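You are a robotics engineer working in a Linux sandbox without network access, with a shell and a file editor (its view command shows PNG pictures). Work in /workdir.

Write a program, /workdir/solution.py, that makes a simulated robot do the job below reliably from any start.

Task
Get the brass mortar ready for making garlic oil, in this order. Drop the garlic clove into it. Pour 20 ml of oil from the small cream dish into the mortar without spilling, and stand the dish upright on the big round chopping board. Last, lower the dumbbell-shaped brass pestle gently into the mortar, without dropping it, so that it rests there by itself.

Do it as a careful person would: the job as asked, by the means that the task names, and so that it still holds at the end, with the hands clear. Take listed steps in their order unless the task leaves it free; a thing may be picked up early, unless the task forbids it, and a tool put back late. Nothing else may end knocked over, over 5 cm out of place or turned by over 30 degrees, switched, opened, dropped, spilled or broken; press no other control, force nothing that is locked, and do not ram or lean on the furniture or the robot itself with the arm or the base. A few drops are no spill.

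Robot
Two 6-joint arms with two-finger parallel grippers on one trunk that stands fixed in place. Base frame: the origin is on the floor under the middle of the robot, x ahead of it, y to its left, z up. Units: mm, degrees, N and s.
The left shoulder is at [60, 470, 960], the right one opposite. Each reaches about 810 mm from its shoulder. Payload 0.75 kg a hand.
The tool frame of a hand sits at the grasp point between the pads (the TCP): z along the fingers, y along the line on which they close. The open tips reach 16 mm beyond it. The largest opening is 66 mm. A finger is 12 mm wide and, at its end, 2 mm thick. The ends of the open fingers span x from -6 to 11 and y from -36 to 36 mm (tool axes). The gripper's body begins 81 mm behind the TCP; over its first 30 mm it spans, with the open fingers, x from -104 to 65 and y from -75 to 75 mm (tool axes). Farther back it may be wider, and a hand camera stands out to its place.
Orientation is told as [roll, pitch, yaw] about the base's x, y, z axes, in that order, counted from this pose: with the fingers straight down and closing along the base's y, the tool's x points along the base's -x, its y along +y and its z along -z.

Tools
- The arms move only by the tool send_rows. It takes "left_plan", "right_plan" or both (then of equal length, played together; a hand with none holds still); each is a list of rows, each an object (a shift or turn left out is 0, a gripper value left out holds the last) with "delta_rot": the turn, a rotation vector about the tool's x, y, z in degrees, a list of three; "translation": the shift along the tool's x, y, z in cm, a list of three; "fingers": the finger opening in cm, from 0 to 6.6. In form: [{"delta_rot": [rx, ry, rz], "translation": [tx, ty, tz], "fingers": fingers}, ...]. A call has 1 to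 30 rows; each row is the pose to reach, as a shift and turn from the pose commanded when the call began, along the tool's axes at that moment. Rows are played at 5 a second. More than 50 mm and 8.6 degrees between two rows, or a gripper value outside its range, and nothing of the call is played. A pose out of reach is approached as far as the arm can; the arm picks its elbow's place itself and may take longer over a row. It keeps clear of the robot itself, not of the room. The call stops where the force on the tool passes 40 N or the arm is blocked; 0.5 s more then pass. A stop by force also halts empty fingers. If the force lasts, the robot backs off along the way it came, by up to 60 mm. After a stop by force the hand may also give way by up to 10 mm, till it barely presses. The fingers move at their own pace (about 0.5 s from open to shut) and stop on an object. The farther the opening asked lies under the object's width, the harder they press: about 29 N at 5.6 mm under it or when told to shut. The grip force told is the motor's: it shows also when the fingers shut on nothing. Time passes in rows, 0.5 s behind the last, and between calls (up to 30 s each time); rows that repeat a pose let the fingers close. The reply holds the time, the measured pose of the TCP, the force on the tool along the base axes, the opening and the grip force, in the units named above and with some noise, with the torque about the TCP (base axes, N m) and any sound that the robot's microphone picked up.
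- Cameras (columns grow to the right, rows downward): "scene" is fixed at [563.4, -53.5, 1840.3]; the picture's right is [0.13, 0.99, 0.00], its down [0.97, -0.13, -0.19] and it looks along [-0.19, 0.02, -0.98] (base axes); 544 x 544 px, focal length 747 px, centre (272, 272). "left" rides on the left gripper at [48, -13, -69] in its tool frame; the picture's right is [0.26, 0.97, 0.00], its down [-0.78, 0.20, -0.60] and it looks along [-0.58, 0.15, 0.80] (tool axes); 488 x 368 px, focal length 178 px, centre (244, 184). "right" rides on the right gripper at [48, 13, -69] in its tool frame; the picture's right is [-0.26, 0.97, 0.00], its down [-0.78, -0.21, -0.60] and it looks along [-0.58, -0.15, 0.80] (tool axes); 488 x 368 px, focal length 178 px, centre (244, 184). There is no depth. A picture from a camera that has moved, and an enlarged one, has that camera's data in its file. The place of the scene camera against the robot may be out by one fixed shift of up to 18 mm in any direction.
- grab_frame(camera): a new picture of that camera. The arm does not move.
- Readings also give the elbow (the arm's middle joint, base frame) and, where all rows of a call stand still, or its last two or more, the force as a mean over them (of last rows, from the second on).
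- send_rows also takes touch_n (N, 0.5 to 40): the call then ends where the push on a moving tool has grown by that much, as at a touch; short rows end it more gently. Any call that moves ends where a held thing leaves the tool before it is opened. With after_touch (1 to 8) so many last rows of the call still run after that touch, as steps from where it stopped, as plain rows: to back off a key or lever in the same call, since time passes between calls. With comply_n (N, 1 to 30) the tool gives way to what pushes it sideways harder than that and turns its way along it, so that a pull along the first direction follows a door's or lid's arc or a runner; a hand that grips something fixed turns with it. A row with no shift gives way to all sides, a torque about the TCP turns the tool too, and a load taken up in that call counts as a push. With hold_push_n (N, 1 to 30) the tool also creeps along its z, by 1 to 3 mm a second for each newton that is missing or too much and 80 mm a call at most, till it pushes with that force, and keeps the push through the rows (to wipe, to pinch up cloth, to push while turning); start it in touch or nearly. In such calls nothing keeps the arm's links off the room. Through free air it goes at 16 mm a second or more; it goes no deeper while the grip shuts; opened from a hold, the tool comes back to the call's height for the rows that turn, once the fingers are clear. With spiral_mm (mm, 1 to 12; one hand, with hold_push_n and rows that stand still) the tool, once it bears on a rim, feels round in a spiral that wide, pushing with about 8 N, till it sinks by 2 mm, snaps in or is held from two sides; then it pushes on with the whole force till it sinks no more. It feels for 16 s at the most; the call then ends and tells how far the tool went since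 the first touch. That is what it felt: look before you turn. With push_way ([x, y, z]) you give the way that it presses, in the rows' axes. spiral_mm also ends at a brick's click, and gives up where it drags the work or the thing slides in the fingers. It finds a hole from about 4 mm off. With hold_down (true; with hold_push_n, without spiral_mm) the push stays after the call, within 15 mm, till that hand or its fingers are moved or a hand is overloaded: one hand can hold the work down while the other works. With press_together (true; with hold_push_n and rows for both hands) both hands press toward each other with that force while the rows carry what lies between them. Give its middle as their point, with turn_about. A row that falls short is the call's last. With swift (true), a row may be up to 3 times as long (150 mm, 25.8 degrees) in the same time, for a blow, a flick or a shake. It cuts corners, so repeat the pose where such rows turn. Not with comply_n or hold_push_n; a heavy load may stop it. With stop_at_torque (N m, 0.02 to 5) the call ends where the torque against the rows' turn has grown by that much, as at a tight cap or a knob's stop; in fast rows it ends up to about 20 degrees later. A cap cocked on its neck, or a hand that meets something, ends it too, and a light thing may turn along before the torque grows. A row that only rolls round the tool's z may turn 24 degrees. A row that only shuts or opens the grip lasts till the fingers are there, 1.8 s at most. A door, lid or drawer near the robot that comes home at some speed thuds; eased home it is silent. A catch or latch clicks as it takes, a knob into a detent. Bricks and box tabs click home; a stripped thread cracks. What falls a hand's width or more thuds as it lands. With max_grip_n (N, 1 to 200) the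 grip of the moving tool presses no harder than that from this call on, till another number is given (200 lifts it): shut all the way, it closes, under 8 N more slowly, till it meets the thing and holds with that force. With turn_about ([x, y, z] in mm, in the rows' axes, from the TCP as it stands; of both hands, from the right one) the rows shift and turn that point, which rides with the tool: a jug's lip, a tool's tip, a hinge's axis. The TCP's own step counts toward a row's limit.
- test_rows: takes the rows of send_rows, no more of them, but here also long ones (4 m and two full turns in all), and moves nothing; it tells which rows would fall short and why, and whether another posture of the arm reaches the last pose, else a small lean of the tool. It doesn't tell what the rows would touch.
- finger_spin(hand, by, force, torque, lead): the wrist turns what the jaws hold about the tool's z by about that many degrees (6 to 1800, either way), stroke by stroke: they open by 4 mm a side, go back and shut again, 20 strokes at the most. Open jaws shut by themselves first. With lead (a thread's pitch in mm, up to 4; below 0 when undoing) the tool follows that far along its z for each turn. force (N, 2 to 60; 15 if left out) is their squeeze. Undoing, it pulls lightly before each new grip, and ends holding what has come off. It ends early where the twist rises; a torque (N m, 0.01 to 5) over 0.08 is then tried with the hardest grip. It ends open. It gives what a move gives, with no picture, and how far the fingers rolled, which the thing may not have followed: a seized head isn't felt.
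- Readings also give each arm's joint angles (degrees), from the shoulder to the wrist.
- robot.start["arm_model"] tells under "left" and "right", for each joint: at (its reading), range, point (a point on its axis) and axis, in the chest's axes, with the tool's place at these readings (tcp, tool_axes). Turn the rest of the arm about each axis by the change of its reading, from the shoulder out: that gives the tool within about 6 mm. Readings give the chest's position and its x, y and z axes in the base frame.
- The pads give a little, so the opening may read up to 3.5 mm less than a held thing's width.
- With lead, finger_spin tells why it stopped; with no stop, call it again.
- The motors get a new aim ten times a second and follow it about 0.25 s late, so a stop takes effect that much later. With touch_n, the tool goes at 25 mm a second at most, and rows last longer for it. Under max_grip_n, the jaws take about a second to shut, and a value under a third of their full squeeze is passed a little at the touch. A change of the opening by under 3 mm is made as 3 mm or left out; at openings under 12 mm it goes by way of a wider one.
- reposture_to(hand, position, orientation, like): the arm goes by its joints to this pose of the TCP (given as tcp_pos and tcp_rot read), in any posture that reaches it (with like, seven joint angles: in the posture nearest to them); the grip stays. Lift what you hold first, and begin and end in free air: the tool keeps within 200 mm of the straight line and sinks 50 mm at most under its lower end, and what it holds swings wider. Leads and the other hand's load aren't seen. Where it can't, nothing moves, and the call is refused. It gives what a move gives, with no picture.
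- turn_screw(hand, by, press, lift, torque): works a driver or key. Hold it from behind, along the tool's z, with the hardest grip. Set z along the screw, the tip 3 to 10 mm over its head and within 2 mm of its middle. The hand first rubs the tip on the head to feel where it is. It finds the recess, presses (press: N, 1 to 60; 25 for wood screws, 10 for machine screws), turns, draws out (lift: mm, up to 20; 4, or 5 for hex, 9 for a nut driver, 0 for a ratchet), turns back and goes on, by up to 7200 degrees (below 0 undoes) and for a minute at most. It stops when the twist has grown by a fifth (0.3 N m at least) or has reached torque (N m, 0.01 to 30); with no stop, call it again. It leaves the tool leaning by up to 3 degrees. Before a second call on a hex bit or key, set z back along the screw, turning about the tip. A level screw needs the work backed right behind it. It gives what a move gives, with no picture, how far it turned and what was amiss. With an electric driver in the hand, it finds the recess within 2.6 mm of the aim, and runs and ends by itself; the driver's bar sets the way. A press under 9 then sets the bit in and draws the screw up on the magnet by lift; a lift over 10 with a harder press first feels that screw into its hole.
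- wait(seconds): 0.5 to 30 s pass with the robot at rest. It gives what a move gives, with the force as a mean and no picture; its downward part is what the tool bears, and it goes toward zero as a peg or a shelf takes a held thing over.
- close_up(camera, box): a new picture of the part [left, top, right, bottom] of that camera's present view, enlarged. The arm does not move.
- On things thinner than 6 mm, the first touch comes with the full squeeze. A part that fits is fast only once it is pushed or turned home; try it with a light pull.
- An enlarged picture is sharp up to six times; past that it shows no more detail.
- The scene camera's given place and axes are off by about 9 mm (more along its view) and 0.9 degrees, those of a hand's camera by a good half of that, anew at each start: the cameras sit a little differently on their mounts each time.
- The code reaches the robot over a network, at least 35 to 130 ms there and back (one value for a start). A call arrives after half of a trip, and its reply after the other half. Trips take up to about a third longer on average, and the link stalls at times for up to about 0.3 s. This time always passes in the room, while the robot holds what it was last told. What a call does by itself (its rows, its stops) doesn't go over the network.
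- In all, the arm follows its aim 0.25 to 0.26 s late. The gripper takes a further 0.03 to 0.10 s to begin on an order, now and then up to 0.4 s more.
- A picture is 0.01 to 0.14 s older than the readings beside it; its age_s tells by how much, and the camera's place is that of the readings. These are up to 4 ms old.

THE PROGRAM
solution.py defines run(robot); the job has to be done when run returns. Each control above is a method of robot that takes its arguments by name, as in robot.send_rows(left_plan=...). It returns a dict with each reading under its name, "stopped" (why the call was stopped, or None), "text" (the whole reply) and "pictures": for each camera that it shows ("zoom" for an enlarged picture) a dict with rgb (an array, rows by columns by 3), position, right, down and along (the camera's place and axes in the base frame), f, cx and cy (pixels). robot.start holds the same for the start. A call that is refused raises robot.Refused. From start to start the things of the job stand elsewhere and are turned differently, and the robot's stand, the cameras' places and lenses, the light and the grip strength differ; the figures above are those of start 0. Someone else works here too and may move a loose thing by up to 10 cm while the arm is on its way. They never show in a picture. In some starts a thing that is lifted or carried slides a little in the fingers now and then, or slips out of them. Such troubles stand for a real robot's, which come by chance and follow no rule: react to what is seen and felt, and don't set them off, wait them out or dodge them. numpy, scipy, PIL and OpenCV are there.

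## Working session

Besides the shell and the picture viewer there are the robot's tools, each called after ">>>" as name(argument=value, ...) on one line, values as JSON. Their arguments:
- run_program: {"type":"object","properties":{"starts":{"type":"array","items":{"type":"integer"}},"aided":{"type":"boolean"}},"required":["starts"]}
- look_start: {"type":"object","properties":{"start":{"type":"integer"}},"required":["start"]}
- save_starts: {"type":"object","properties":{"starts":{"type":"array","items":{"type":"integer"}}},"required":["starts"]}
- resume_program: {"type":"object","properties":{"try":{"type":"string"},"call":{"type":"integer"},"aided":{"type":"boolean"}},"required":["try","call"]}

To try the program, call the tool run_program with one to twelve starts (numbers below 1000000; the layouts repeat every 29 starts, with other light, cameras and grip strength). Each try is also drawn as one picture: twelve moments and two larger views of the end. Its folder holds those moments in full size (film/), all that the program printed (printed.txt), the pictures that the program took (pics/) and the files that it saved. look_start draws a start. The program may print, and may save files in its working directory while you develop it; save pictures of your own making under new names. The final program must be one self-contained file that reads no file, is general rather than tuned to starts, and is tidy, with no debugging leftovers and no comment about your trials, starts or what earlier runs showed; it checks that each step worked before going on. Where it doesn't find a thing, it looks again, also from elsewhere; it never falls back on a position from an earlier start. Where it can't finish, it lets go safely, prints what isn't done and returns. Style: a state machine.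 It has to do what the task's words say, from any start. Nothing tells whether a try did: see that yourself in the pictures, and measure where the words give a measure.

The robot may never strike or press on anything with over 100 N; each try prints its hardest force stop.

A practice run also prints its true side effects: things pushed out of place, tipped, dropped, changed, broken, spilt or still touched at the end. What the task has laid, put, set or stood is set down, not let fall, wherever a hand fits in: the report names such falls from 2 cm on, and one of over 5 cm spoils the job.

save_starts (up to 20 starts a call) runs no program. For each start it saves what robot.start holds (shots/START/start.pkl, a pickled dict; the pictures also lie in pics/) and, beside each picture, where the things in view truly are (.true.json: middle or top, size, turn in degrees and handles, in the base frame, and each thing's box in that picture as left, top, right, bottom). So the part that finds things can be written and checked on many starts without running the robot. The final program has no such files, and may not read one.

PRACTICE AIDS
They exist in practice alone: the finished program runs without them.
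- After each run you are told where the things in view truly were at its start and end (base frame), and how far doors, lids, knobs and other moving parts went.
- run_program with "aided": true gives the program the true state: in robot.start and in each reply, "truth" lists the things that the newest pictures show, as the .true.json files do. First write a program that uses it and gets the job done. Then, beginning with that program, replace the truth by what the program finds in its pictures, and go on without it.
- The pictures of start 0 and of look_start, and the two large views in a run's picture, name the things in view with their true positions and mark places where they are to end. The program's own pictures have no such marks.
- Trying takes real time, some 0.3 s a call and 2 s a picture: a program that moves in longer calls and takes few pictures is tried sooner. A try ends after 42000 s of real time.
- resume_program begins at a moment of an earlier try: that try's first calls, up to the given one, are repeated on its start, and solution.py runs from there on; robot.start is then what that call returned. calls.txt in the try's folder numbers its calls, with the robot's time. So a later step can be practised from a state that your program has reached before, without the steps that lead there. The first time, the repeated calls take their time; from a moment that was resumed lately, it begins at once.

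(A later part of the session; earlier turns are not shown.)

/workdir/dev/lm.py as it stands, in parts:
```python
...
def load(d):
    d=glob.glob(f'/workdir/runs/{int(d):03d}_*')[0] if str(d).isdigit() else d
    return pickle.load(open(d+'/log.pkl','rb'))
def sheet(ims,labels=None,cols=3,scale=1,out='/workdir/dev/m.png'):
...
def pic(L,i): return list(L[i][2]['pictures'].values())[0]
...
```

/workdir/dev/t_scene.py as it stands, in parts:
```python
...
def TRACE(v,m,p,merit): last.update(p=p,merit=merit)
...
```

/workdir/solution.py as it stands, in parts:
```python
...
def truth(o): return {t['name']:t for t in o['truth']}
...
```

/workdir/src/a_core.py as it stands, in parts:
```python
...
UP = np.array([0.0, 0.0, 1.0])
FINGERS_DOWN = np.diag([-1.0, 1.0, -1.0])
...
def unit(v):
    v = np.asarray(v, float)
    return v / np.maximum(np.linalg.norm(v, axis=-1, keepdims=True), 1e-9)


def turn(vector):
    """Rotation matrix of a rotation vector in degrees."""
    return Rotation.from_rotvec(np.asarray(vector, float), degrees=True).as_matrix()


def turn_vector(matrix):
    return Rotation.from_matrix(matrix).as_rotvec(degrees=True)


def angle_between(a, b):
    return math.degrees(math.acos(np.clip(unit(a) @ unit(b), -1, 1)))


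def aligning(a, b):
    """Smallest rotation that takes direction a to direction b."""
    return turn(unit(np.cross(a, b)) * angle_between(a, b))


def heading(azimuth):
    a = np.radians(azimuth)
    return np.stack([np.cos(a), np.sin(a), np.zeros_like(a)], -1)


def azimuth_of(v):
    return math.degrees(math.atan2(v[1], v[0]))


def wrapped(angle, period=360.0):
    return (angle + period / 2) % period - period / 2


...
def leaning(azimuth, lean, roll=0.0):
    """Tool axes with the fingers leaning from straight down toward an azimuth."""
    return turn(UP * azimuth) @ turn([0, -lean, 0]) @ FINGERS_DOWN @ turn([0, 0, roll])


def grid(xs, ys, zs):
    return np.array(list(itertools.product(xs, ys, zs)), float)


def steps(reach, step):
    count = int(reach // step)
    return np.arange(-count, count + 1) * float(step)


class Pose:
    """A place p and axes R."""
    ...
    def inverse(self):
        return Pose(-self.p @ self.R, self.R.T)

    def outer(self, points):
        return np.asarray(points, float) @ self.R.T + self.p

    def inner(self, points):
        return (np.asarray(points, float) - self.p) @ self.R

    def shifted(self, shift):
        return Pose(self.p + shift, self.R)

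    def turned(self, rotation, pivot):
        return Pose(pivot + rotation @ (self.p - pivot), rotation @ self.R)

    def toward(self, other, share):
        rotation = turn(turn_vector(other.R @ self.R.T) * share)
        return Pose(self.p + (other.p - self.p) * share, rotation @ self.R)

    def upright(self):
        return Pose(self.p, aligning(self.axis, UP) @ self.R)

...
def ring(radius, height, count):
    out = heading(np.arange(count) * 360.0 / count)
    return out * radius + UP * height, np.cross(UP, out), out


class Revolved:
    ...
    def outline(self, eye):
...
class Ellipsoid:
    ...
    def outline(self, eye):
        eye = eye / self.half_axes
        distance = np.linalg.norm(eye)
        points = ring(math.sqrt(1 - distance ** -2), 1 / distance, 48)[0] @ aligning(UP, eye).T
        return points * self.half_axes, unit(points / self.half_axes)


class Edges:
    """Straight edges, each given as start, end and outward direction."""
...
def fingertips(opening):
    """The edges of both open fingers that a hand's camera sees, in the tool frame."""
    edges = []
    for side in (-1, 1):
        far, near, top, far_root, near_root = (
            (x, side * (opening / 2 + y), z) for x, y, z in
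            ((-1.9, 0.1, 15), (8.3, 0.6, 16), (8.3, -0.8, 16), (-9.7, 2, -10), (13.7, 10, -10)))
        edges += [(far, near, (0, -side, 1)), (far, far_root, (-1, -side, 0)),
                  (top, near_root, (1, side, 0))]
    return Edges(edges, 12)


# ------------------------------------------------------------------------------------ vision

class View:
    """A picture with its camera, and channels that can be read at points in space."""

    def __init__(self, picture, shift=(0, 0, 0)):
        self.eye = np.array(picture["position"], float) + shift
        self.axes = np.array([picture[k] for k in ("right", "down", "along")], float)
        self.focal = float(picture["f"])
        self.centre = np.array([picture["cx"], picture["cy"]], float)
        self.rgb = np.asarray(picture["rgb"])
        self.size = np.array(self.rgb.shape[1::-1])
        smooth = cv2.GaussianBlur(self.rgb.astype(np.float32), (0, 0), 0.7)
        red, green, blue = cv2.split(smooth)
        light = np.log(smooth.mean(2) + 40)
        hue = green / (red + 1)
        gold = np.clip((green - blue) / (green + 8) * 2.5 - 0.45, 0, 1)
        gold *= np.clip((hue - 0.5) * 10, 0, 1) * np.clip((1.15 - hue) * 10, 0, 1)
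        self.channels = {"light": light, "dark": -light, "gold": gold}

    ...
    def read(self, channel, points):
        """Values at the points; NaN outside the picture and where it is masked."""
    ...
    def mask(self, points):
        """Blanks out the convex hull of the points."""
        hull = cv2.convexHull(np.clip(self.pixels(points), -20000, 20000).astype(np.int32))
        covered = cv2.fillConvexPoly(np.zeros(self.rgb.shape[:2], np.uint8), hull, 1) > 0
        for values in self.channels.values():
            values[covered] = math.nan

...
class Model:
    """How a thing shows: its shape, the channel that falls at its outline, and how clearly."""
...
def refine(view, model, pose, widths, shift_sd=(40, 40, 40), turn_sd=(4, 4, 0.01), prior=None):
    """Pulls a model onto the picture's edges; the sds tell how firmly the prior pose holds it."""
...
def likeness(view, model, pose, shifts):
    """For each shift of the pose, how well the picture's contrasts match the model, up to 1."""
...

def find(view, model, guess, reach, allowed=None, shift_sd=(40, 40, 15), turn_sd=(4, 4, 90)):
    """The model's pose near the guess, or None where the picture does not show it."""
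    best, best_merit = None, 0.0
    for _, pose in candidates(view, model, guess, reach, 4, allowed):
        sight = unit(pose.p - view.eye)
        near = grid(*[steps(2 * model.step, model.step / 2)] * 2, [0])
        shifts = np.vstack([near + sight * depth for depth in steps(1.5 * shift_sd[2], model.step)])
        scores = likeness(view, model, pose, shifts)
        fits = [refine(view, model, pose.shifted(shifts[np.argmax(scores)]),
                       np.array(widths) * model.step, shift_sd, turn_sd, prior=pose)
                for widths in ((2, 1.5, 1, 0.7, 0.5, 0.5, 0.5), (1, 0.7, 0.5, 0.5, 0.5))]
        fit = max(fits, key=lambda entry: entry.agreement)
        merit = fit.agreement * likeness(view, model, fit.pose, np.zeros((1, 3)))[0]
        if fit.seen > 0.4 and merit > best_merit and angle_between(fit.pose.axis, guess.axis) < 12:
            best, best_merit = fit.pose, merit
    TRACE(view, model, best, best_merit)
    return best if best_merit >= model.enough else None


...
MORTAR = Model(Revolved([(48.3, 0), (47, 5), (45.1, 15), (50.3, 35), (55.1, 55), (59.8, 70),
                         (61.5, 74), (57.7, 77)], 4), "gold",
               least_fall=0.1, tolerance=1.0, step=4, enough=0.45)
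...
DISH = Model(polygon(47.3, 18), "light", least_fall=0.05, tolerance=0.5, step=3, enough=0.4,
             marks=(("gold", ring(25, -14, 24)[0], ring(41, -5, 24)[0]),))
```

```bash
cd /workdir; cat dev/lib0.py dev/lm.py dev/t_scene.py; cat dev/shapes.py; cat solution.py | tail -60
```

```text
import math, pickle, time
import numpy as np
import cv2
from scipy.spatial.transform import Rotation as Rot
R0=np.diag([-1.,1.,-1.])
def unit(v):
    v=np.asarray(v,float); return v/np.linalg.norm(v)
def rpy2R(r): return Rot.from_euler('xyz',r,degrees=True).as_matrix()@R0
def R2rpy(R): return Rot.from_matrix(R@R0).as_euler('xyz',degrees=True)
def rv(v): return Rot.from_rotvec(np.asarray(v,float),degrees=True).as_matrix()
def logR(R): return Rot.from_matrix(R).as_rotvec(degrees=True)
def lean_R(az,lean,roll=0):
    return rv([0,0,az])@rv([0,-lean,0])@R0@rv([0,0,roll])
class Rec:
    def __init__(s,robot):
        s.r=robot; s.last=robot.start; s.log=[('start',{},robot.start)]; s.st=dict(robot.start)
    def call(s,name,**k):
        o=getattr(s.r,name)(**k); s.log.append((name,k,o)); s.last=o
        s.st.update({a:b for a,b in o.items() if a not in('pictures',)})
        return o
    def pose(s,h): return np.array(s.st[h+'_tcp_pos']),rpy2R(s.st[h+'_tcp_rot'])
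    def move(s,h,p,R,step=35,astep=7,fingers=None,**k):
        p0,Rm=s.pose(h)
        d=Rm.T@(np.asarray(p,float)-p0); w=logR(Rm.T@R)
        n=max(1,int(math.ceil(max(np.linalg.norm(d)/step,np.linalg.norm(w)/astep))))
        n=min(n,30)
        rows=[{'translation':list(map(float,d*i/n/10)),'delta_rot':list(map(float,w*i/n))} for i in range(1,n+1)]
        if fingers is not None:
            for r in rows: r['fingers']=fingers/10
        o=s.call('send_rows',**{h+'_plan':rows},**k)
        p1,R1=s.pose(h)
        print('move',h,np.round(p,1),'err',np.round(p1-p,1),np.round(logR(R1@R.T),1),'F',s.st[h+'_contact_force'],'T',s.st[h+'_wrist_torque'],'q',s.st[h+'_joint angles'],'op',s.st[h+'_opening'],s.st[h+'_gripper_force'],o['stopped'],'t',s.st['time'])
        return o
    def save(s,n='log.pkl'): pickle.dump(s.log,open(n,'wb'))
def project(pic,P):
    d=np.asarray(P,float)-pic['position']
    z=d@pic['along']
    return np.stack([pic['cx']+pic['f']*(d@pic['right'])/z,pic['cy']+pic['f']*(d@pic['down'])/z],-1)
CAM={'right':(np.array([48,13,-69.]),unit([-0.58,-0.15,0.80])),'left':(np.array([48,-13,-69.]),unit([-0.58,0.15,0.80]))}
def zoom(r,cam,u,v,h):
    W,H=(544,544) if cam=='scene' else (488,368)
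    hw=h*W/H
    l=int(round(min(max(u-hw,0),W-2*hw))); t=int(round(min(max(v-h,0),H-2*h)))
    return r.call('close_up',camera=cam,box=[l,t,int(l+2*hw),int(t+2*h)])['pictures']['zoom']
def truth(o): return {t['name']:t for t in o['truth']}
def view(r,h,target,az,lean,dist,roll=0,off=(0,0,0)):
    R=lean_R(az,lean,roll); c,al=CAM[h]
    al=unit(al+np.array(off))
    return np.asarray(target)-R@(c+al*dist),R
import sys,pickle,glob
import numpy as np
from PIL import Image, ImageDraw
def load(d):
    d=glob.glob(f'/workdir/runs/{int(d):03d}_*')[0] if str(d).isdigit() else d
    return pickle.load(open(d+'/log.pkl','rb'))
def sheet(ims,labels=None,cols=3,scale=1,out='/workdir/dev/m.png'):
    ims=[Image.fromarray(np.ascontiguousarray(i)).convert('RGB') for i in ims]
    if scale!=1: ims=[i.resize((int(i.width*scale),int(i.height*scale)),Image.LANCZOS) for i in ims]
    rows=[list(range(k,min(k+cols,len(ims)))) for k in range(0,len(ims),cols)]
    w=max(i.width for i in ims); H=[max(ims[j].height for j in r) for r in rows]
    m=Image.new('RGB',(w*min(cols,len(ims)),sum(H))); y=0
    for r,h in zip(rows,H):
        for c,j in enumerate(r):
            m.paste(ims[j],(c*w,y))
            if labels: ImageDraw.Draw(m).text((c*w+3,y+3),str(labels[j]),fill=(255,0,255),font_size=16)
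        y+=h
    m.save(out)
def pic(L,i): return list(L[i][2]['pictures'].values())[0]
if __name__=='__main__':
    L=load(sys.argv[1])
    if len(sys.argv)==2:
        print([(i,l[0][:5],l[1].get('camera','')) for i,l in enumerate(L) if l[2].get('pictures')])
    else:
        idx=[int(a) for a in sys.argv[4:]]
        sheet([pic(L,i)['rgb'] for i in idx],idx,int(sys.argv[2]),float(sys.argv[3]))
import sys,json,pickle,time; sys.path[:0]=['/workdir/dev','/workdir/src']
import a_core
from shapes import *
last={}
def TRACE(v,m,p,merit): last.update(p=p,merit=merit)
a_core.TRACE=TRACE
rows=[]
for i in range(40):
    s=pickle.load(open(f'/workdir/shots/{i}/start.pkl','rb'))
    T={o['name']:np.array(o['centre']) for o in json.load(open(f'/workdir/shots/{i}/pics/000_scene.true.json'))['things']}
    v=View(s['pictures']['scene']); t=time.time()
    b=find(v,BOARD,Pose([550,0,850]),400,turn_sd=(1,1,.01)); mb=last['merit']; b=last['p']
    off=b.p-T['chopping board']*[1,1,0]-[0,0,850]
    out=f'{i} board {off.round(0)} {mb:.2f}'; row=[]
    for n,m,z,reach in(('brass mortar',MORTAR,16,300),('oil dish',DISH,32.7,550),('pestle',PESTLE,0,500),('garlic clove',CLOVE,24,165)):
        al=None
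        if m is CLOVE: al=lambda P:flat_distance(P,mo.p)>70
        if m is PESTLE: al=lambda P:flat_distance(P,mo.p)>65
        find(v,m,Pose(b.p+UP*z),reach,al,shift_sd=(40,40,15 if m in(MORTAR,DISH) else 3),turn_sd=(1,1,90)); p=last['p']
        if m is MORTAR: mo=p
        e=p.p-off-T[n]*[1,1,0]-[0,0,850+z] if p else np.full(3,np.nan)
        out+=f' | {n[:6]} {e.round(0)} {last["merit"]:.2f}'; row.append(e[2])
    rows.append([off[2]]+row)
    print(out,round(time.time()-t,1))
print(np.nanmedian(rows,0))
import sys; sys.path[:0]=['/workdir/dev','/workdir/src']
from a_core import *
from lm import load,pic,sheet
def rpy(r): return Rotation.from_euler('xyz',r,degrees=True).as_matrix()@FINGERS_DOWN
def overlay(v,items,s=1):
    im=cv2.resize(v.rgb,None,fx=s,fy=s,interpolation=cv2.INTER_CUBIC)
    for sh,po in items:
        for u,w in v.pixels(v.outline(sh,po)[0])*s:
            if abs(u)<9999 and abs(w)<9999: cv2.circle(im,(int(u),int(w)),1,(255,0,0),-1)
    return im
def locate(v,m,pose,reach=36,widths=(8,6,4,3,2,2),**k):
    P,N=v.outline(m.shape,pose); sh=grid(steps(reach,3),steps(reach,3),steps(16,8))
    sc=contrast(v,m.channel,P-3*N,P+3*N,sh,.4)
    return refine(v,m,pose.shifted(sh[np.argmax(sc)]),widths,**k)
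def fit_profile(name,prof,spacing,chan,obs,z0,free_z=(),iters=6):
    prof=np.array(prof,float); fits=None
    for it in range(iters):
        sh=Revolved(prof,spacing); m=Model(sh,chan,.1,.7)
        fits=[locate(v,m,Pose([c[0],c[1],z0])) if fits is None else refine(v,m,fits[i].pose,(3,2,2),prior=Pose([c[0],c[1],z0])) for i,(v,c) in enumerate(obs)]
        A=[];b=[];K=len(prof)
        for i,((v,c),f) in enumerate(zip(obs,fits)):
            P,N=v.outline(sh,f.pose); o,fall=v.edges(chan,P,N,4 if it<3 else 2); ok=fall>.1
            Pl=f.pose.inner(P); Nl=N@f.pose.R; nr=np.sum(unit(Pl*[1,1,0])*Nl,1)
            W=np.stack([np.interp(Pl[:,2],prof[:,1],np.eye(K)[k]) for k in range(K)],1)
            J=np.zeros((len(P),K+6*len(obs))); J[:,:K]=W*nr[:,None]; J[:,K+6*i:K+6*i+6]=np.hstack([N,np.cross(P-f.pose.p,N)])
            A.append(J[ok]); b.append(o[ok])
        pr=np.diag(np.r_[np.full(K,1/3),np.tile([.01,.01,.1,15,15,1e4],len(obs))]); pt=np.zeros(len(pr))
        for i,f in enumerate(fits): pt[K+6*i+2]=.1*(z0-f.pose.p[2])
        x=robust_solve(np.vstack(A),np.concatenate(b),.6,pr,pt); prof[:,0]+=x[:K]
    print(name,prof.round(1).tolist()); print(' agree',np.round([f.agreement for f in fits],2)); print(' dz',np.round([f.pose.p[2]-z0 for f in fits],0))
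    return sh,fits
if __name__=='__main__':
    Ls=[load(f'/workdir/runs/005_start{s}') for s in(1,3,5,7,13,4)]
    T=lambda L,n:[t for t in L[0][2]['truth'] if t['name']==n][0]['centre']
    ims=[]
    obs=[(View(pic(L,i)),T(L,'brass mortar')) for L in Ls for i in(2,34,37,40)]
    sh,f=fit_profile('mortar',[(45,0),(46,5),(44,15),(48,35),(52,55),(57,70),(59,74),(56,77)],4,'gold',obs,866)
    ims+=[overlay(obs[i][0],[(sh,f[i].pose)]) for i in(1,2,3)]
    obs=[(View(pic(L,i)),T(L,'pestle')) for L in Ls for i in(3,8,29,30)]
    sh,f=fit_profile('pestle',[(16,0),(20,6),(20.5,14),(18,35),(13,58),(11,80),(11,110),(11.5,140),(14,152),(15,159),(11,165),(3,168)],3,'gold',obs,850)
    ims+=[overlay(obs[i][0],[(sh,f[i].pose)]) for i in(2,3)]+[overlay(obs[16][0],[(sh,f[16].pose)])[100:468]]
    obs=[(View(pic(L,i)),T(L,'chopping board')) for L in Ls for i in(18,33,36)]+[(View(L[0][2]['pictures']['scene']),T(L,'chopping board')) for L in Ls]
    sh,f=fit_profile('board',[(176,0),(178,3),(178,13),(175,16)],8,'light',obs,850)
    ims+=[overlay(obs[i][0],[(sh,f[i].pose)]) for i in(0,1,2)]
    sheet(ims)
        o=getattr(s.r,name)(**k); s.log.append((name,k,o)); s.last=o
        s.st.update({a:b for a,b in o.items() if a not in('pictures',)})
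        return o
    def pose(s,h): return np.array(s.st[h+'_tcp_pos']),rpy2R(s.st[h+'_tcp_rot'])
    def move(s,h,p,R,step=35,astep=7,fingers=None,**k):
        p0,Rm=s.pose(h)
        d=Rm.T@(np.asarray(p,float)-p0); w=logR(Rm.T@R)
        n=max(1,int(math.ceil(max(np.linalg.norm(d)/step,np.linalg.norm(w)/astep))))
        n=min(n,30)
        rows=[{'translation':list(map(float,d*i/n/10)),'delta_rot':list(map(float,w*i/n))} for i in range(1,n+1)]
        if fingers is not None:
            for r in rows: r['fingers']=fingers/10
        o=s.call('send_rows',**{h+'_plan':rows},**k)
        p1,R1=s.pose(h)
        print('move',h,np.round(p,1),'err',np.round(p1-p,1),np.round(logR(R1@R.T),1),'F',s.st[h+'_contact_force'],'T',s.st[h+'_wrist_torque'],'q',s.st[h+'_joint angles'],'op',s.st[h+'_opening'],s.st[h+'_gripper_force'],o['stopped'],'t',s.st['time'])
        return o
    def save(s,n='log.pkl'): pickle.dump(s.log,open(n,'wb'))
def project(pic,P):
    d=np.asarray(P,float)-pic['position']
    z=d@pic['along']
    return np.stack([pic['cx']+pic['f']*(d@pic['right'])/z,pic['cy']+pic['f']*(d@pic['down'])/z],-1)
CAM={'right':(np.array([48,13,-69.]),unit([-0.58,-0.15,0.80])),'left':(np.array([48,-13,-69.]),unit([-0.58,0.15,0.80]))}
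def zoom(r,cam,u,v,h):
    W,H=(544,544) if cam=='scene' else (488,368)
    hw=h*W/H
    l=int(round(min(max(u-hw,0),W-2*hw))); t=int(round(min(max(v-h,0),H-2*h)))
    return r.call('close_up',camera=cam,box=[l,t,int(l+2*hw),int(t+2*h)])['pictures']['zoom']
def truth(o): return {t['name']:t for t in o['truth']}
def view(r,h,target,az,lean,dist,roll=0,off=(0,0,0)):
    R=lean_R(az,lean,roll); c,al=CAM[h]
    al=unit(al+np.array(off))
    return np.asarray(target)-R@(c+al*dist),R
def run(robot):
    r=Rec(robot)
    try:
        T=truth(robot.start)
        sc=robot.start['pictures']['scene']
        d=np.array(T['oil dish']['centre']); m=np.array(T['brass mortar']['centre']); pe=np.array(T['pestle']['centre']); cl=np.array(T['garlic clove']['centre'])
        for n,h in((d,60),(m,75),(pe,80),(cl,50)):
            u,v=project(sc,n); zoom(r,'scene',u,v,h)
        az=math.degrees(math.atan2(pe[1]+470,pe[0]-60))
        e=np.array([math.cos(math.radians(az)),math.sin(math.radians(az)),0])
        r.move('right',pe-e*130+[0,0,100],lean_R(az,45))
        azl=math.degrees(math.atan2(cl[1]-470,cl[0]-60))
        r.move('left',cl+[-30,30,130],lean_R(azl,15))
        for h in('right','left'):
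            for op in(66,30,0):
                r.call('send_rows',**{h+'_plan':[{'fingers':op/10}]*3})
                r.call('grab_frame',camera=h)
                zoom(r,h,244,165,80)
            r.call('send_rows',**{h+'_plan':[{'fingers':6.6}]})
        r.move('left',[330,250,1100],lean_R(-40,15))
        r.move('right',pe-e*90+[0,0,50],lean_R(az,45)); r.call('grab_frame',camera='right'); zoom(r,'right',244,110,110)
        r.move('right',pe-e*130+[0,0,120],lean_R(az,45))
        az=math.degrees(math.atan2(m[1]+470,m[0]-60))
        e=np.array([math.cos(math.radians(az)),math.sin(math.radians(az)),0])
        for b,z in((130,120),(130,60),(60,130)):
            r.move('right',m-e*b+[0,0,z],lean_R(az,38)); p=r.call('grab_frame',camera='right')['pictures']['right']; u,v=project(p,m); zoom(r,'right',u,v,80)
    finally:
        r.save()
```

View /workdir/start0/pics/000_scene.png

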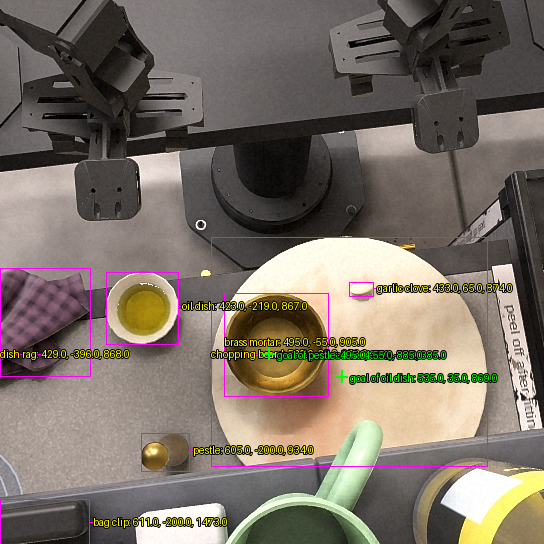

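```bash
cd /workdir/dev; python3 lm.py /workdir/runs/005_start1; python3 lm.py /workdir/runs/005_start1 4 0.8 1 2 3 4 8 9 11 12 14 15 18 19 29 30 36 37; cat ../runs/005_start1/printed.txt | cut -c1-260; python3 -c "
import pickle
s=pickle.load(open('/workdir/shots/0/start.pkl','rb'))
print(s.keys()); print(s['arm_model']['right'])"
```

```text
[(0, 'start', ''), (1, 'close', 'scene'), (2, 'close', 'scene'), (3, 'close', 'scene'), (4, 'close', 'scene'), (8, 'grab_', 'right'), (9, 'close', 'right'), (11, 'grab_', 'right'), (12, 'close', 'right'), (14, 'grab_', 'right'), (15, 'close', 'right'), (18, 'grab_', 'left'), (19, 'close', 'left'), (21, 'grab_', 'left'), (22, 'close', 'left'), (24, 'grab_', 'left'), (25, 'close', 'left'), (29, 'grab_', 'right'), (30, 'close', 'right'), (33, 'grab_', 'right'), (34, 'close', 'right'), (36, 'grab_', 'right'), (37, 'close', 'right'), (39, 'grab_', 'right'), (40, 'close', 'right')]
move right [ 540.5 -211.6 1034. ] err [-3.  -1.1  7.7] [ 0.5 -0.1  0.3] F [1.5, 2.0, 7.4] T [-0.17, 0.27, 0.02] q [28.1, 9.3, 0.0, 93.0, 1.1, 32.4, -1.0] op 65.9 0.0 None t 3.3
move left [ 453.  145. 1004.] err [0.7 0.6 6.1] [-0.6 -0.3  0. ] F [3.3, -3.1, 6.9] T [0.26, 0.2, 0.0] q [39.3, 19.7, 0.0, 74.1, 0.5, 70.6, -0.7] op 65.9 0.1 None t 5.3
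move left [ 330  250 1100] err [ 3.2 -3.6 -3.9] [0.  0.4 0.1] F [11.7, -7.3, 6.4] T [-0.26, -0.15, -0.03] q [39.1, -10.6, 0.0, 96.1, 0.4, 79.9, -0.8] op 65.9 0.0 None t 20.5
move right [ 575.7 -192.6  984. ] err [ 0.4 -1.7 -3.1] [-0.   0.8 -0.2] F [-14.3, -8.6, -0.3] T [-0.13, 0.37, 0.0] q [28.0, 20.7, 0.0, 88.0, 0.5, 27.1, -0.3] op 65.6 0.0 None t 21.6
move right [ 540.5 -211.6 1054. ] err [  7.2   4.7 -16.3] [-0.1  0.7 -0.4] F [16.8, 9.0, -0.7] T [0.23, -0.29, -0.02] q [28.4, 12.0, 0.0, 89.6, -0.3, 34.1, 0.7] op 65.6 0.1 None t 23.2
move right [ 451.2  -95.  1025. ] err [-4.6 -3.2  7.6] [-0.1 -1.1 -0.1] F [-8.3, -8.7, -6.8] T [0.24, -0.34, -0.02] q [44.2, 11.2, 0.0, 89.3, -1.5, 41.0, 1.0] op 65.6 0.0 None t 24.9
move right [451.2 -95.  965. ] err [-1.2  4.6 14.8] [ 0.7 -0.6  0.4] F [0.3, 2.0, 7.2] T [-0.29, 0.24, -0.01] q [44.2, 15.1, 0.0, 94.2, 0.1, 31.9, -0.1] op 65.6 0.0 None t 26.3
move right [ 501.7  -46.5 1035. ] err [-4.  -2.5 -8.3] [-0.2 -0.   0.2] F [-15.5, -15.0, -5.7] T [0.25, -0.16, 0.01] q [43.9, 26.1, 0.0, 67.5, -0.2, 48.6, -0.1] op 65.6 0.0 None t 27.9
dict_keys(['stopped', 'text', 'time', 'left_tcp_pos', 'left_tcp_rot', 'left_contact_force', 'left_wrist_torque', 'left_opening', 'left_gripper_force', 'left_joint angles', 'left_elbow', 'right_tcp_pos', 'right_tcp_rot', 'right_contact_force', 'right_wrist_torque', 'right_opening', 'right_gripper_force', 'right_joint angles', 'right_elbow', 'chest position', 'chest axes', 'pictures', 'arm_model'])
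{'at': [49.78, 7.63, 0.0, 63.18, 0.19, 109.85, 49.65], 'range': [[-175.0, 175.0], [-104.0, 70.0], [0.0, 0.0], [2.0, 178.0], [-175.0, 175.0], [-105.0, 126.0], [-175.0, 175.0]], 'point': [[60.0, -470.0, -48.1], [60.0, -470.0, 0.0], [60.0, -470.0, 0.0], [123.8, -394.5, 289.4], [245.8, -250.3, 355.2], [306.8, -178.2, 388.1], [305.7, -178.9, 283.3]], 'axis': [[0.0, 0.0, 1.0], [-0.7636, 0.6457, 0.0], [0.0, 0.0, 0.0], [-0.7636, 0.6457, 0.0], [0.6098, 0.7211, 0.3288], [-0.7643, 0.6449, 0.0032], [-0.0098, -0.0067, -0.9999]], 'slides': [False, False, False, False, False, False, False], 'tcp': [304.9, -179.5, 188.3], 'tool_axes': [[-1.0, -0.0026, 0.0091], [-0.0026, 1.0, -0.0067], [-0.009, -0.0067, -0.9999]]}
```

View /workdir/dev/m.png

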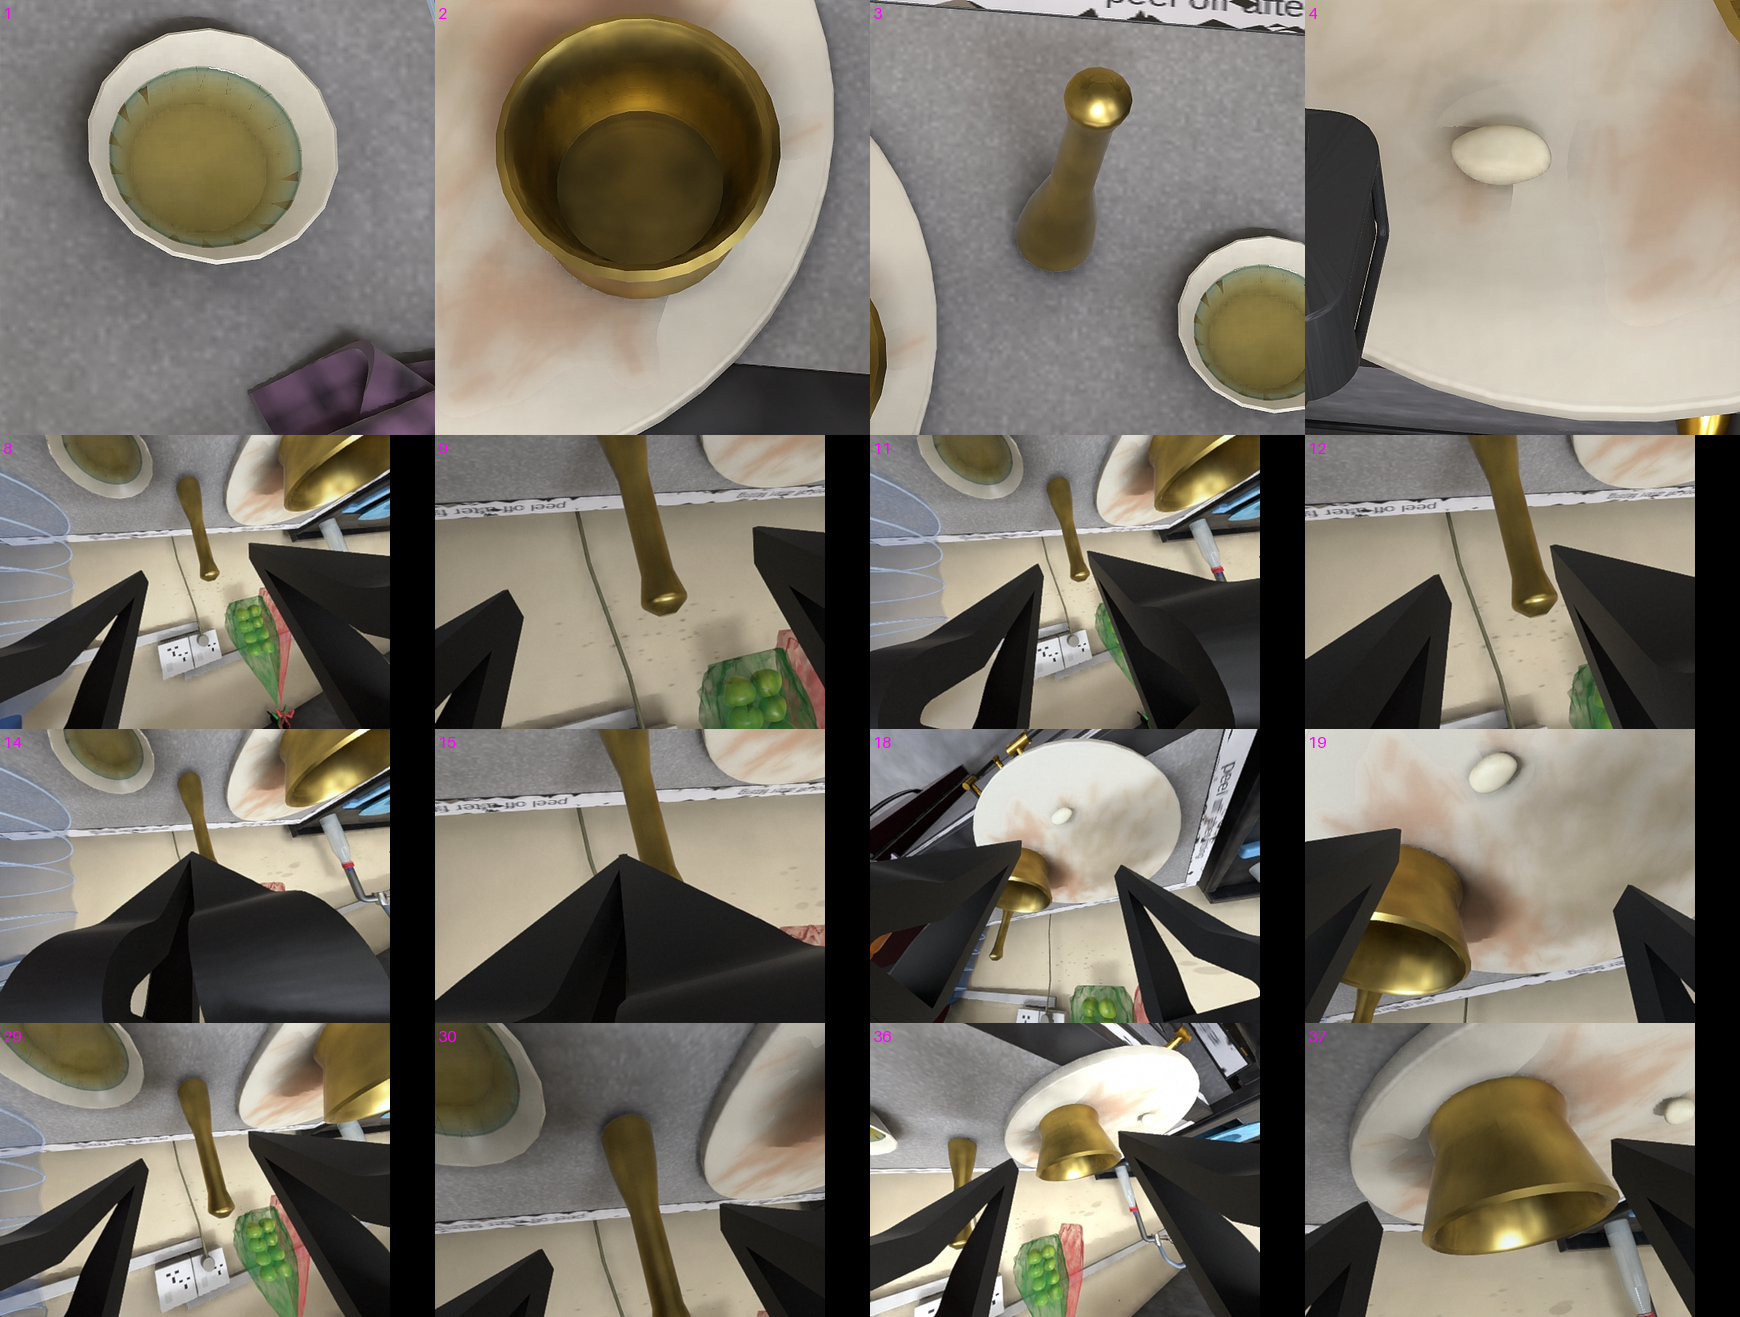

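```bash
cd /workdir; python3 - <<'E'
import json,glob,numpy as np
for i in range(29):
    T={}
    for f in glob.glob(f'shots/{i}/pics/*.true.json'):
        for o in json.load(open(f))['things']: T[o['name']]=o
    d=np.array(T['oil dish']['centre']); m=np.array(T['brass mortar']['centre'])
    s=f"{i} m{m[:2].astype(int)} d{(d-m)[:2].astype(int)} |"
    for n,o in T.items():
        c=np.array(o['centre'])
        if n not in('oil dish','brass mortar','chopping board','garlic clove') and np.linalg.norm((c-d)[:2])<260 and 850<c[2]<1100: s+=f" {n[:7]}{(c-d)[:2].astype(int)}"
    print(s)
    if i==1: print({n:o['size'] for n,o in T.items() if 'size' in o})
E
```

```text
0 m[495 -55] d[ -72 -164] | pestle[182  19] dish ra[   6 -177]
1 m[545  -5] d[  61 -252] | pestle[ 49 107] dish ra[-127  -89]
{'garlic clove': [32.0, 19.0, 17.0], 'brass mortar': [124.0, 118.0, 77.0], 'oil dish': [94.0, 94.0, 34.0], 'chopping board': [356.0, 356.0, 16.0], 'pestle': [41.0, 41.0, 168.0]}
2 m[545 -55] d[ -58 -173] | pestle[168  28] dish ra[  -8 -168]
3 m[545  -5] d[  49 -268] | pestle[ 61 123] dish ra[-115  -73]
4 m[495 -55] d[ -62 -158] | pestle[172  13] dish ra[  -4 -183]
5 m[545  -5] d[  77 -240] | pestle[33 95] dish ra[-143 -101] chilli [-117 -203]
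6 m[545  45] d[ -11 -164] | pestle[121  19] dish ra[ -55 -177]
7 m[545  -5] d[   5 -164] | pestle[105  19] dish ra[ -71 -177]
8 m[495 -55] d[  -7 -168] | pestle[117  23] dish ra[ -59 -173]
9 m[545  -5] d[ -76 -161] | pestle[186  16] dish ra[  10 -180]
10 m[545  -5] d[ -42 -164] | pestle[152  19] dish ra[ -24 -177]
11 m[545  -5] d[  74 -246] | pestle[ 36 101] dish ra[-140  -95]
12 m[495 -55] d[  85 -234] | pestle[25 89] dish ra[-151 -107]
13 m[545 -55] d[ -44 -172] | pestle[154  27] dish ra[ -22 -169]
14 m[545  -5] d[  19 -179] | pestle[91 34] dish ra[ -85 -162]
15 m[545 -55] d[   2 -183] | pestle[108  38] dish ra[ -68 -158]
16 m[495 -55] d[  13 -173] | pestle[97 28] dish ra[ -79 -168]
17 m[545  -5] d[  18 -169] | pestle[92 24] dish ra[ -84 -172]
18 m[545  -5] d[ -32 -160] | pestle[142  15] dish ra[ -34 -181]
19 m[545  -5] d[  -9 -171] | pestle[119  26] dish ra[ -57 -170]
20 m[545  -5] d[ -18 -170] | pestle[128  25] dish ra[ -48 -171]
21 m[545  -5] d[ -25 -179] | pestle[135  34] dish ra[ -41 -162]
22 m[545 -55] d[ -27 -156] | pestle[137  11] dish ra[ -39 -185]
23 m[545  -5] d[ -35 -176] | pestle[145  31] dish ra[ -31 -165]
24 m[ 445 -105] d[ -25 -170] | pestle[135  25] dish ra[ -41 -171]
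25 m[ 445 -105] d[ -27 -173] | pestle[137  28] dish ra[ -39 -168]
26 m[545  -5] d[ -38 -166] | pestle[148  21] dish ra[ -28 -175]
27 m[545  -5] d[   4 -166] | pestle[106  21] dish ra[ -70 -175]
28 m[545  -5] d[  67 -239] | pestle[43 94] dish ra[-133 -102]
```

```bash
cd /workdir; python3 - <<'E'
s=open('src/a_core.py').read()
s=s.replace('''def find(view, model, guess, reach, allowed=None, shift_sd=(40, 40, 15), turn_sd=(4, 4, 90)):
    """The model's pose near the guess, or None where the picture does not show it."""
''','''def best_match(view, model, guess, reach, allowed, shift_sd, turn_sd):
''')
s=s.replace('''    TRACE(view, model, best, best_merit)
    return best if best_merit >= model.enough else None
''','''    return best, best_merit


def find(view, model, guess, reach, allowed=None, shift_sd=(40, 40, 15), turn_sd=(4, 4, 90)):
    """The model's pose near the guess, or None where the picture does not show it."""
    pose, merit = best_match(view, model, guess, reach, allowed, shift_sd, turn_sd)
    return pose if merit >= model.enough else None
''')
s=s.replace('''    def __init__(self, picture, shift=(0, 0, 0)):
        self.eye = np.array(picture["position"], float) + shift
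        self.axes = np.array([picture[k] for k in ("right", "down", "along")], float)
''','''    def __init__(self, picture, correction=Pose()):
        self.eye = correction.outer(picture["position"])
        self.axes = np.array([picture[k] for k in ("right", "down", "along")]) @ correction.R.T
''')
s=s.replace('''    return Edges(edges, 12)
''','''    return Edges(edges, 12)


def finger_hulls(opening):
    """For each finger, points that enclose it, in the tool frame."""
    corners = np.array([(-3, -1, 17), (9.5, -1, 17), (9.5, 3, 17), (-3, 3, 17),
                        (-23, 2, -50), (23, 2, -50), (24, 32, -50), (-23, 32, -50)])
    return [(corners + [0, opening / 2, 0]) * [1, side, 1] for side in (-1, 1)]
''')
open('src/a_core.py','w').write(s)
E
cat > src/b_arm.py <<'E'


# -------------------------------------------------------------------------------------- arms

FULL_OPENING = 66.0
FINGER_MIDDLE = np.array([3.0, 0.0, 0.0])
ROW_TIME = 0.2


class Setback(Exception):
    """A step did not come off; it may be tried again."""


def enlarged(robot, camera, view, points, margin=1.25):
    """A new, enlarged picture of the part of a camera's view that holds the points."""
    pixels = np.clip(view.pixels(points), 0, view.size)
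    low, high = pixels.min(0), pixels.max(0)
    half = np.clip(np.max((high - low) * margin / view.size), 1 / 6, 1) * view.size / 2
    middle = np.clip((low + high) / 2, half, view.size - half)
    box = [int(value) for value in np.concatenate([middle - half, middle + half])]
    return robot.close_up(camera=camera, box=box)["pictures"]["zoom"]


class Arm:
    """One arm with its camera. Poses are those read, set level by what the camera has seen."""

    def __init__(self, robot, side):
        self.robot, self.side = robot, side
        model = robot.start["arm_model"][side]
        shoulder, elbow, wrist = (np.array(model["point"][k]) for k in (1, 3, 5))
        self.shoulder = shoulder + robot.start["chest position"]
        self.upper_arm, self.forearm, self.hand = np.linalg.norm(
            [elbow - shoulder, wrist - elbow, model["tcp"] - wrist], axis=1)
        self.levelling = np.eye(3)
        self.camera_shift = np.zeros(3)
        self.camera_trust = 0.0
        self.note(robot.start)
        self.home = self.pose
        self.lens = View(robot.start["pictures"][side], self.pose.inverse())

    def note(self, reply):
        def reading(name):
            return reply[f"{self.side}_{name}"]
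        axes = Rotation.from_euler("xyz", reading("tcp_rot"), degrees=True).as_matrix() @ FINGERS_DOWN
        self.read = Pose(reading("tcp_pos"), axes)
        self.opening = reading("opening")
        self.stopped = reply["stopped"]

    @property
    def pose(self):
        return Pose(self.read.p, self.levelling @ self.read.R)

    def bearing(self, point):
        return azimuth_of(point - self.shoulder)

    def ease(self, pose):
        """Degrees to spare before the arm is stretched out or a wrist joint gets awkward."""
        span = pose.p - self.hand * pose.axis - self.shoulder
        length = np.linalg.norm(span)
        cosine = (self.upper_arm ** 2 + length ** 2 - self.forearm ** 2) / (2 * self.upper_arm * length)
        if cosine >= 1:
            return self.upper_arm + self.forearm - length - 20
        fold = math.degrees(math.acos(cosine))
        hinge = unit(np.cross(UP, span))
        forearm = unit(span - self.upper_arm * (turn(-hinge * fold) @ unit(span)))
        wrist_hinge = unit(np.cross(forearm, pose.axis))
        bend = angle_between(forearm, pose.axis)
        return min(2 * fold - 20, bend - 12, 115 - bend, 100 - angle_between(hinge, wrist_hinge),
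                   (160 - angle_between(wrist_hinge, pose.R[:, 1])) / 2)

    def play(self, path, fingers=None, **options):
        """Runs through the poses, five a second; tells whether it got to the end."""
        for first in range(0, len(path), 30):
            origin = path[first - 1] if first else self.pose
            rows = [{"translation": ((pose.p - origin.p) @ self.read.R / 10).tolist(),
                     "delta_rot": turn_vector(origin.R.T @ pose.R).tolist()}
                    for pose in path[first:first + 30]]
            if fingers is not None:
                rows[0]["fingers"] = fingers / 10
            self.note(self.robot.send_rows(**{f"{self.side}_plan": rows}, **options))
            if self.stopped:
                return False
        return True

    def glide(self, goal, speed=200, turn_speed=35, pivot=np.zeros(3), **options):
        """Takes a point of the tool along a straight line, starting and ending softly."""
        start, end = self.pose @ Pose(pivot), goal @ Pose(pivot)
        angle = np.linalg.norm(turn_vector(end.R @ start.R.T))
        way = np.linalg.norm(end.p - start.p) + math.radians(angle) * np.linalg.norm(pivot)
        count = max(1, math.ceil(1.5 * max(way / speed, angle / turn_speed) / ROW_TIME))
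        shares = np.arange(1, count + 1) / count
        return self.play([start.toward(end, share * share * (3 - 2 * share)) @ Pose(-pivot)
                          for share in shares], **options)

    def go(self, goal, tolerance=None, **options):
        """Moves to the goal and, given a tolerance, takes up what the soft joints leave over."""
        self.glide(goal, **options)
        for _ in range(6 if tolerance else 0):
            miss = np.linalg.norm(goal.p - self.pose.p)
            askew = np.linalg.norm(turn_vector(goal.R @ self.pose.R.T))
            if self.stopped or (miss < tolerance and askew < tolerance):
                break
            self.glide(goal, speed=60, turn_speed=15)
        if self.stopped or np.linalg.norm(goal.p - self.pose.p) > 35:
            raise Setback(f"the {self.side} hand did not get where it was sent ({self.stopped})")

    def fingers(self, opening, **options):
        self.play([self.pose] * 2, fingers=opening, **options)

    def view(self, points=None, margin=1.25):
        """A picture by the hand's camera, enlarged on the points if any, without the fingers."""
        if points is None:
            picture = self.robot.grab_frame(camera=self.side)["pictures"][self.side]
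        else:
            picture = enlarged(self.robot, self.side, self.lens,
                               self.pose.inner(points) - self.camera_shift, margin)
        view = View(picture, self.pose @ Pose(self.camera_shift) @ self.read.inverse())
        for hull in finger_hulls(self.opening):
            view.mask(self.pose.outer(hull))
        return view

    def level(self, seen):
        """Takes a thing that was seen askew to be upright; gives its pose after that."""
        correction = aligning(seen.axis, UP)
        self.levelling = correction @ self.levelling
        return seen.turned(correction, self.read.p)

    def calibrate(self):
        """Finds how the camera sits on the hand from where the open fingertips show."""
        model = Model(fingertips(self.opening), "dark", least_fall=0.08, tolerance=0.4, step=1, enough=0.5)
        picture = enlarged(self.robot, self.side, self.lens, model.shape.points)
        view = View(picture, self.read.inverse())
        sight = unit(np.array([3, 0, 16]) - view.eye)
        shifts = grid(steps(9, 1), steps(9, 1), steps(21, 1.5)) @ aligning(UP, sight).T
        start = Pose(shifts[np.argmax(likeness(view, model, Pose(), shifts))])
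        fit = refine(view, model, start, (2, 1.5, 1, 1, 0.7), turn_sd=(0.01, 0.01, 0.01))
        if fit.agreement > max(self.camera_trust, model.enough):
            self.camera_shift, self.camera_trust = -fit.pose.p, fit.agreement
E
cat > dev/trace.py <<'E'


# ---- development harness (not part of the final program)
import pickle as _pickle, time as _time, traceback as _tb
LOG=[]; NOTES=[]; VERBOSE=True
def say(*a):
    NOTES.append(' '.join(str(np.round(x,2).tolist()) if isinstance(x,(np.ndarray,float,np.floating)) else str(x) for x in a))
class _Rec:
    def __init__(s,r): s._r=r; s.start=r.start; s.Refused=r.Refused; LOG.append(('start',{},r.start)); s.t=0; s.truth={t['name']:t for t in r.start.get('truth',[])}
    def __getattr__(s,n):
        def f(**k):
            o=getattr(s._r,n)(**k); LOG.append((n,k,o)); s.t=o.get('time',s.t)
            s.truth.update({t['name']:t for t in o.get('truth') or []})
            if n=='send_rows':
                h='left' if 'left_plan' in k else 'right'; last=k[h+'_plan'][-1]
                say(f'   #{len(LOG)-1} {h[0]} n{len(k[h+"_plan"])} d',np.round(np.array(last.get('translation',[0,0,0]))*10,1),'->',o[h+'_tcp_pos'],o[h+'_tcp_rot'],'F',o[h+'_contact_force'],'op',o[h+'_opening'],o[h+'_gripper_force'],'q',[round(q) for i,q in enumerate(o[h+'_joint angles']) if i!=2],o['stopped'] or '','t',o['time'])
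            return o
        return f
MATCHES=[]
def _name(m): return next((k for k,v in globals().items() if v is m),'?')
_best_match=best_match
def best_match(view,model,guess,reach,*a):
    t=_time.process_time(); p,m=_best_match(view,model,guess,reach,*a)
    say(f' ? #{len(LOG)-1}',_name(model),'reach',reach,'merit',float(m),*(() if p is None else (p.p,'moved',p.p-guess.p,'tilt',angle_between(p.axis,UP))),'cpu',_time.process_time()-t)
    MATCHES.append(dict(i=len(LOG)-1,name=_name(model),eye=view.eye,axes=view.axes,guess=(guess.p,guess.R),reach=reach,merit=m,pose=None if p is None else (p.p,p.R),pts=None if p is None else view.pixels(view.outline(model.shape,p)[0])))
    return p,m
_cal=Arm.calibrate
def _calibrate(s): _cal(s); say(' cal',s.side,s.camera_shift,float(s.camera_trust))
Arm.calibrate=_calibrate
_run=run
def run(robot):
    r=_Rec(robot); globals()['ROBOT']=r
    try: _run(r)
    except Exception: print(_tb.format_exc()); NOTES.append(_tb.format_exc())
    finally:
        _pickle.dump(LOG,open('log.pkl','wb')); _pickle.dump(MATCHES,open('matches.pkl','wb')); open('notes.txt','w').write('\n'.join(NOTES)+'\n')
E
cat > dev/e1.py <<'E'


def dish_grip(dish, azimuth, roll=90):
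    out=-heading(azimuth); down=-out*math.sin(math.radians(33.6))-UP*math.cos(math.radians(33.6))
    R=leaning(azimuth,33.6,roll)
    return Pose(dish.p+out*45.7+down*(14-16)-R@FINGER_MIDDLE,R)
def run(robot):
    L,R=Arm(robot,'left'),Arm(robot,'right')
    v=View(robot.start['pictures']['scene'])
    dish=find(v,DISH,Pose([520,-200,883]),250); mortar=find(v,MORTAR,Pose([520,-50,866]),200)
    dish.p[2]=882.7; mortar.p[2]=866
    az=10
    g=dish_grip(dish,az); say('ease',R.ease(g))
    R.go(g.shifted(-g.axis*90+UP*30)); R.calibrate()
    for back,reach in((45,130),(20,25),(None,12)):
        for k in range(1):
            v=R.view(dish.outer(ring(47,0,12)[0]),1.6) if reach<50 else R.view()
            dish=R.level(find(v,DISH,dish,reach))
        flat=azimuth_of(dish.R[:,0])+10; az=az+wrapped(flat-az,20)
        g=dish_grip(dish,az); say('az',az,'dish',dish.p,'level',turn_vector(R.levelling))
        R.go(g.shifted(-g.axis*(back or 0)),tolerance=1.5,speed=80,fingers=66 if back==45 else 26)
    R.view(); v=R.view(dish.outer(ring(47,0,12)[0]))
    d2=find(v,DISH,dish,9); say('rel',R.pose.inner(d2.p),'want',g.inner(dish.p))
    R.fingers(0); R.fingers(0)
    v=R.view(dish.outer(ring(47,0,12)[0])); d2=find(v,DISH,dish,12); held=R.pose.inverse()@d2; say('held',held.p,held.axis)
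    R.go(R.pose.shifted(UP*120),speed=70)
    def look():
        d=R.pose@held; v=R.view(d.outer(ring(47,0,12)[0])); d2=find(v,DISH,d,9)
        if d2: h=R.pose.inverse()@d2; say('held',h.p,h.axis); return h
        return held
    held=look()
    # observer
    azl=L.bearing(mortar.p)
    L.go(Pose(mortar.p-heading(azl)*170+UP*230,leaning(azl,50)))
    v=R.view(); m2=find(v,MORTAR,mortar,60)
    if m2: mortar=m2
    d=(R.pose@held).upright(); side=heading(az+90)
    lip=d.inner(d.p+side*46)
    start=Pose(mortar.p*[1,1,0]+UP*(943+48)-side*(46+15),d.R)
    say('ease',R.ease(start@held.inverse()))
    R.go(start@held.inverse(),speed=70,tolerance=3)
    sv=View(robot.start['pictures']['scene'])
    def shots():
        nonlocal held
        held=look(); d=R.pose@held; pts=np.vstack([d.outer(ring(47,0,12)[0]),mortar.outer(ring(60,77,12)[0])])
        L.view(pts,1.4); enlarged(robot,'scene',sv,pts,1.5); say('TILT',angle_between(d.axis,UP),'truth',robot.truth.get('oil dish'))
    R.view(); shots()
    piv=start.outer(lip)
    for tilt in(12,18,22,25,28,31,0):
        goal=start.turned(turn(np.cross(UP,side)*tilt),piv)
        R.glide(goal@held.inverse(),turn_speed=8,speed=40,pivot=held.outer(lip))
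        if tilt>20: robot.wait(seconds=2)
        shots()
        say(LOG[-4][2]['text'][-300:])
E
cat > build.sh <<'E'
#!/bin/bash
# usage: build.sh [extra dev files]   (no argument: final program)
cd /workdir
cat src/*.py "$@" > solution.py
python3 -c "import ast;ast.parse(open('solution.py').read())"
E
chmod +x build.sh; ./build.sh dev/e1.py dev/trace.py
cd dev; python3 - <<'E'
import sys; sys.path[:0]=['/workdir','/workdir/dev']
from solution import *
from lm import *
L=load('/workdir/runs/005_start1')
class Rb: start=L[0][2]
ims=[]
for side,pairs in(('right',((7,8),(10,11),(13,14))),('left',((17,18),(20,21),(23,24)))):
    a=Arm(Rb,side)
    for i,j in pairs:
        a.note(L[i][2]); print(a.ease(a.pose),L[i][2][side+'_joint angles'])
        v=View(pic(L,j))
        for h in finger_hulls(a.opening): v.mask(a.pose.outer(h))
        im=v.rgb.copy(); im[np.isnan(v.channels['light']),0]=120; ims.append(im)
sheet(ims)
E
```

```text
19.750741171323586 [28.0, 9.4, 0.0, 93.3, 1.5, 31.9, -1.3]
19.746945361616 [28.0, 9.5, 0.0, 93.4, 1.5, 31.8, -1.3]
19.836897557456346 [28.0, 9.6, 0.0, 93.4, 1.3, 31.9, -1.3]
42.53389621713583 [39.2, 19.9, 0.0, 74.3, 0.6, 70.4, -0.9]
42.467596393948696 [39.2, 20.0, 0.0, 74.4, 0.6, 70.4, -0.8]
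42.500586044074375 [39.2, 20.0, 0.0, 74.3, 0.6, 70.4, -0.8]
```

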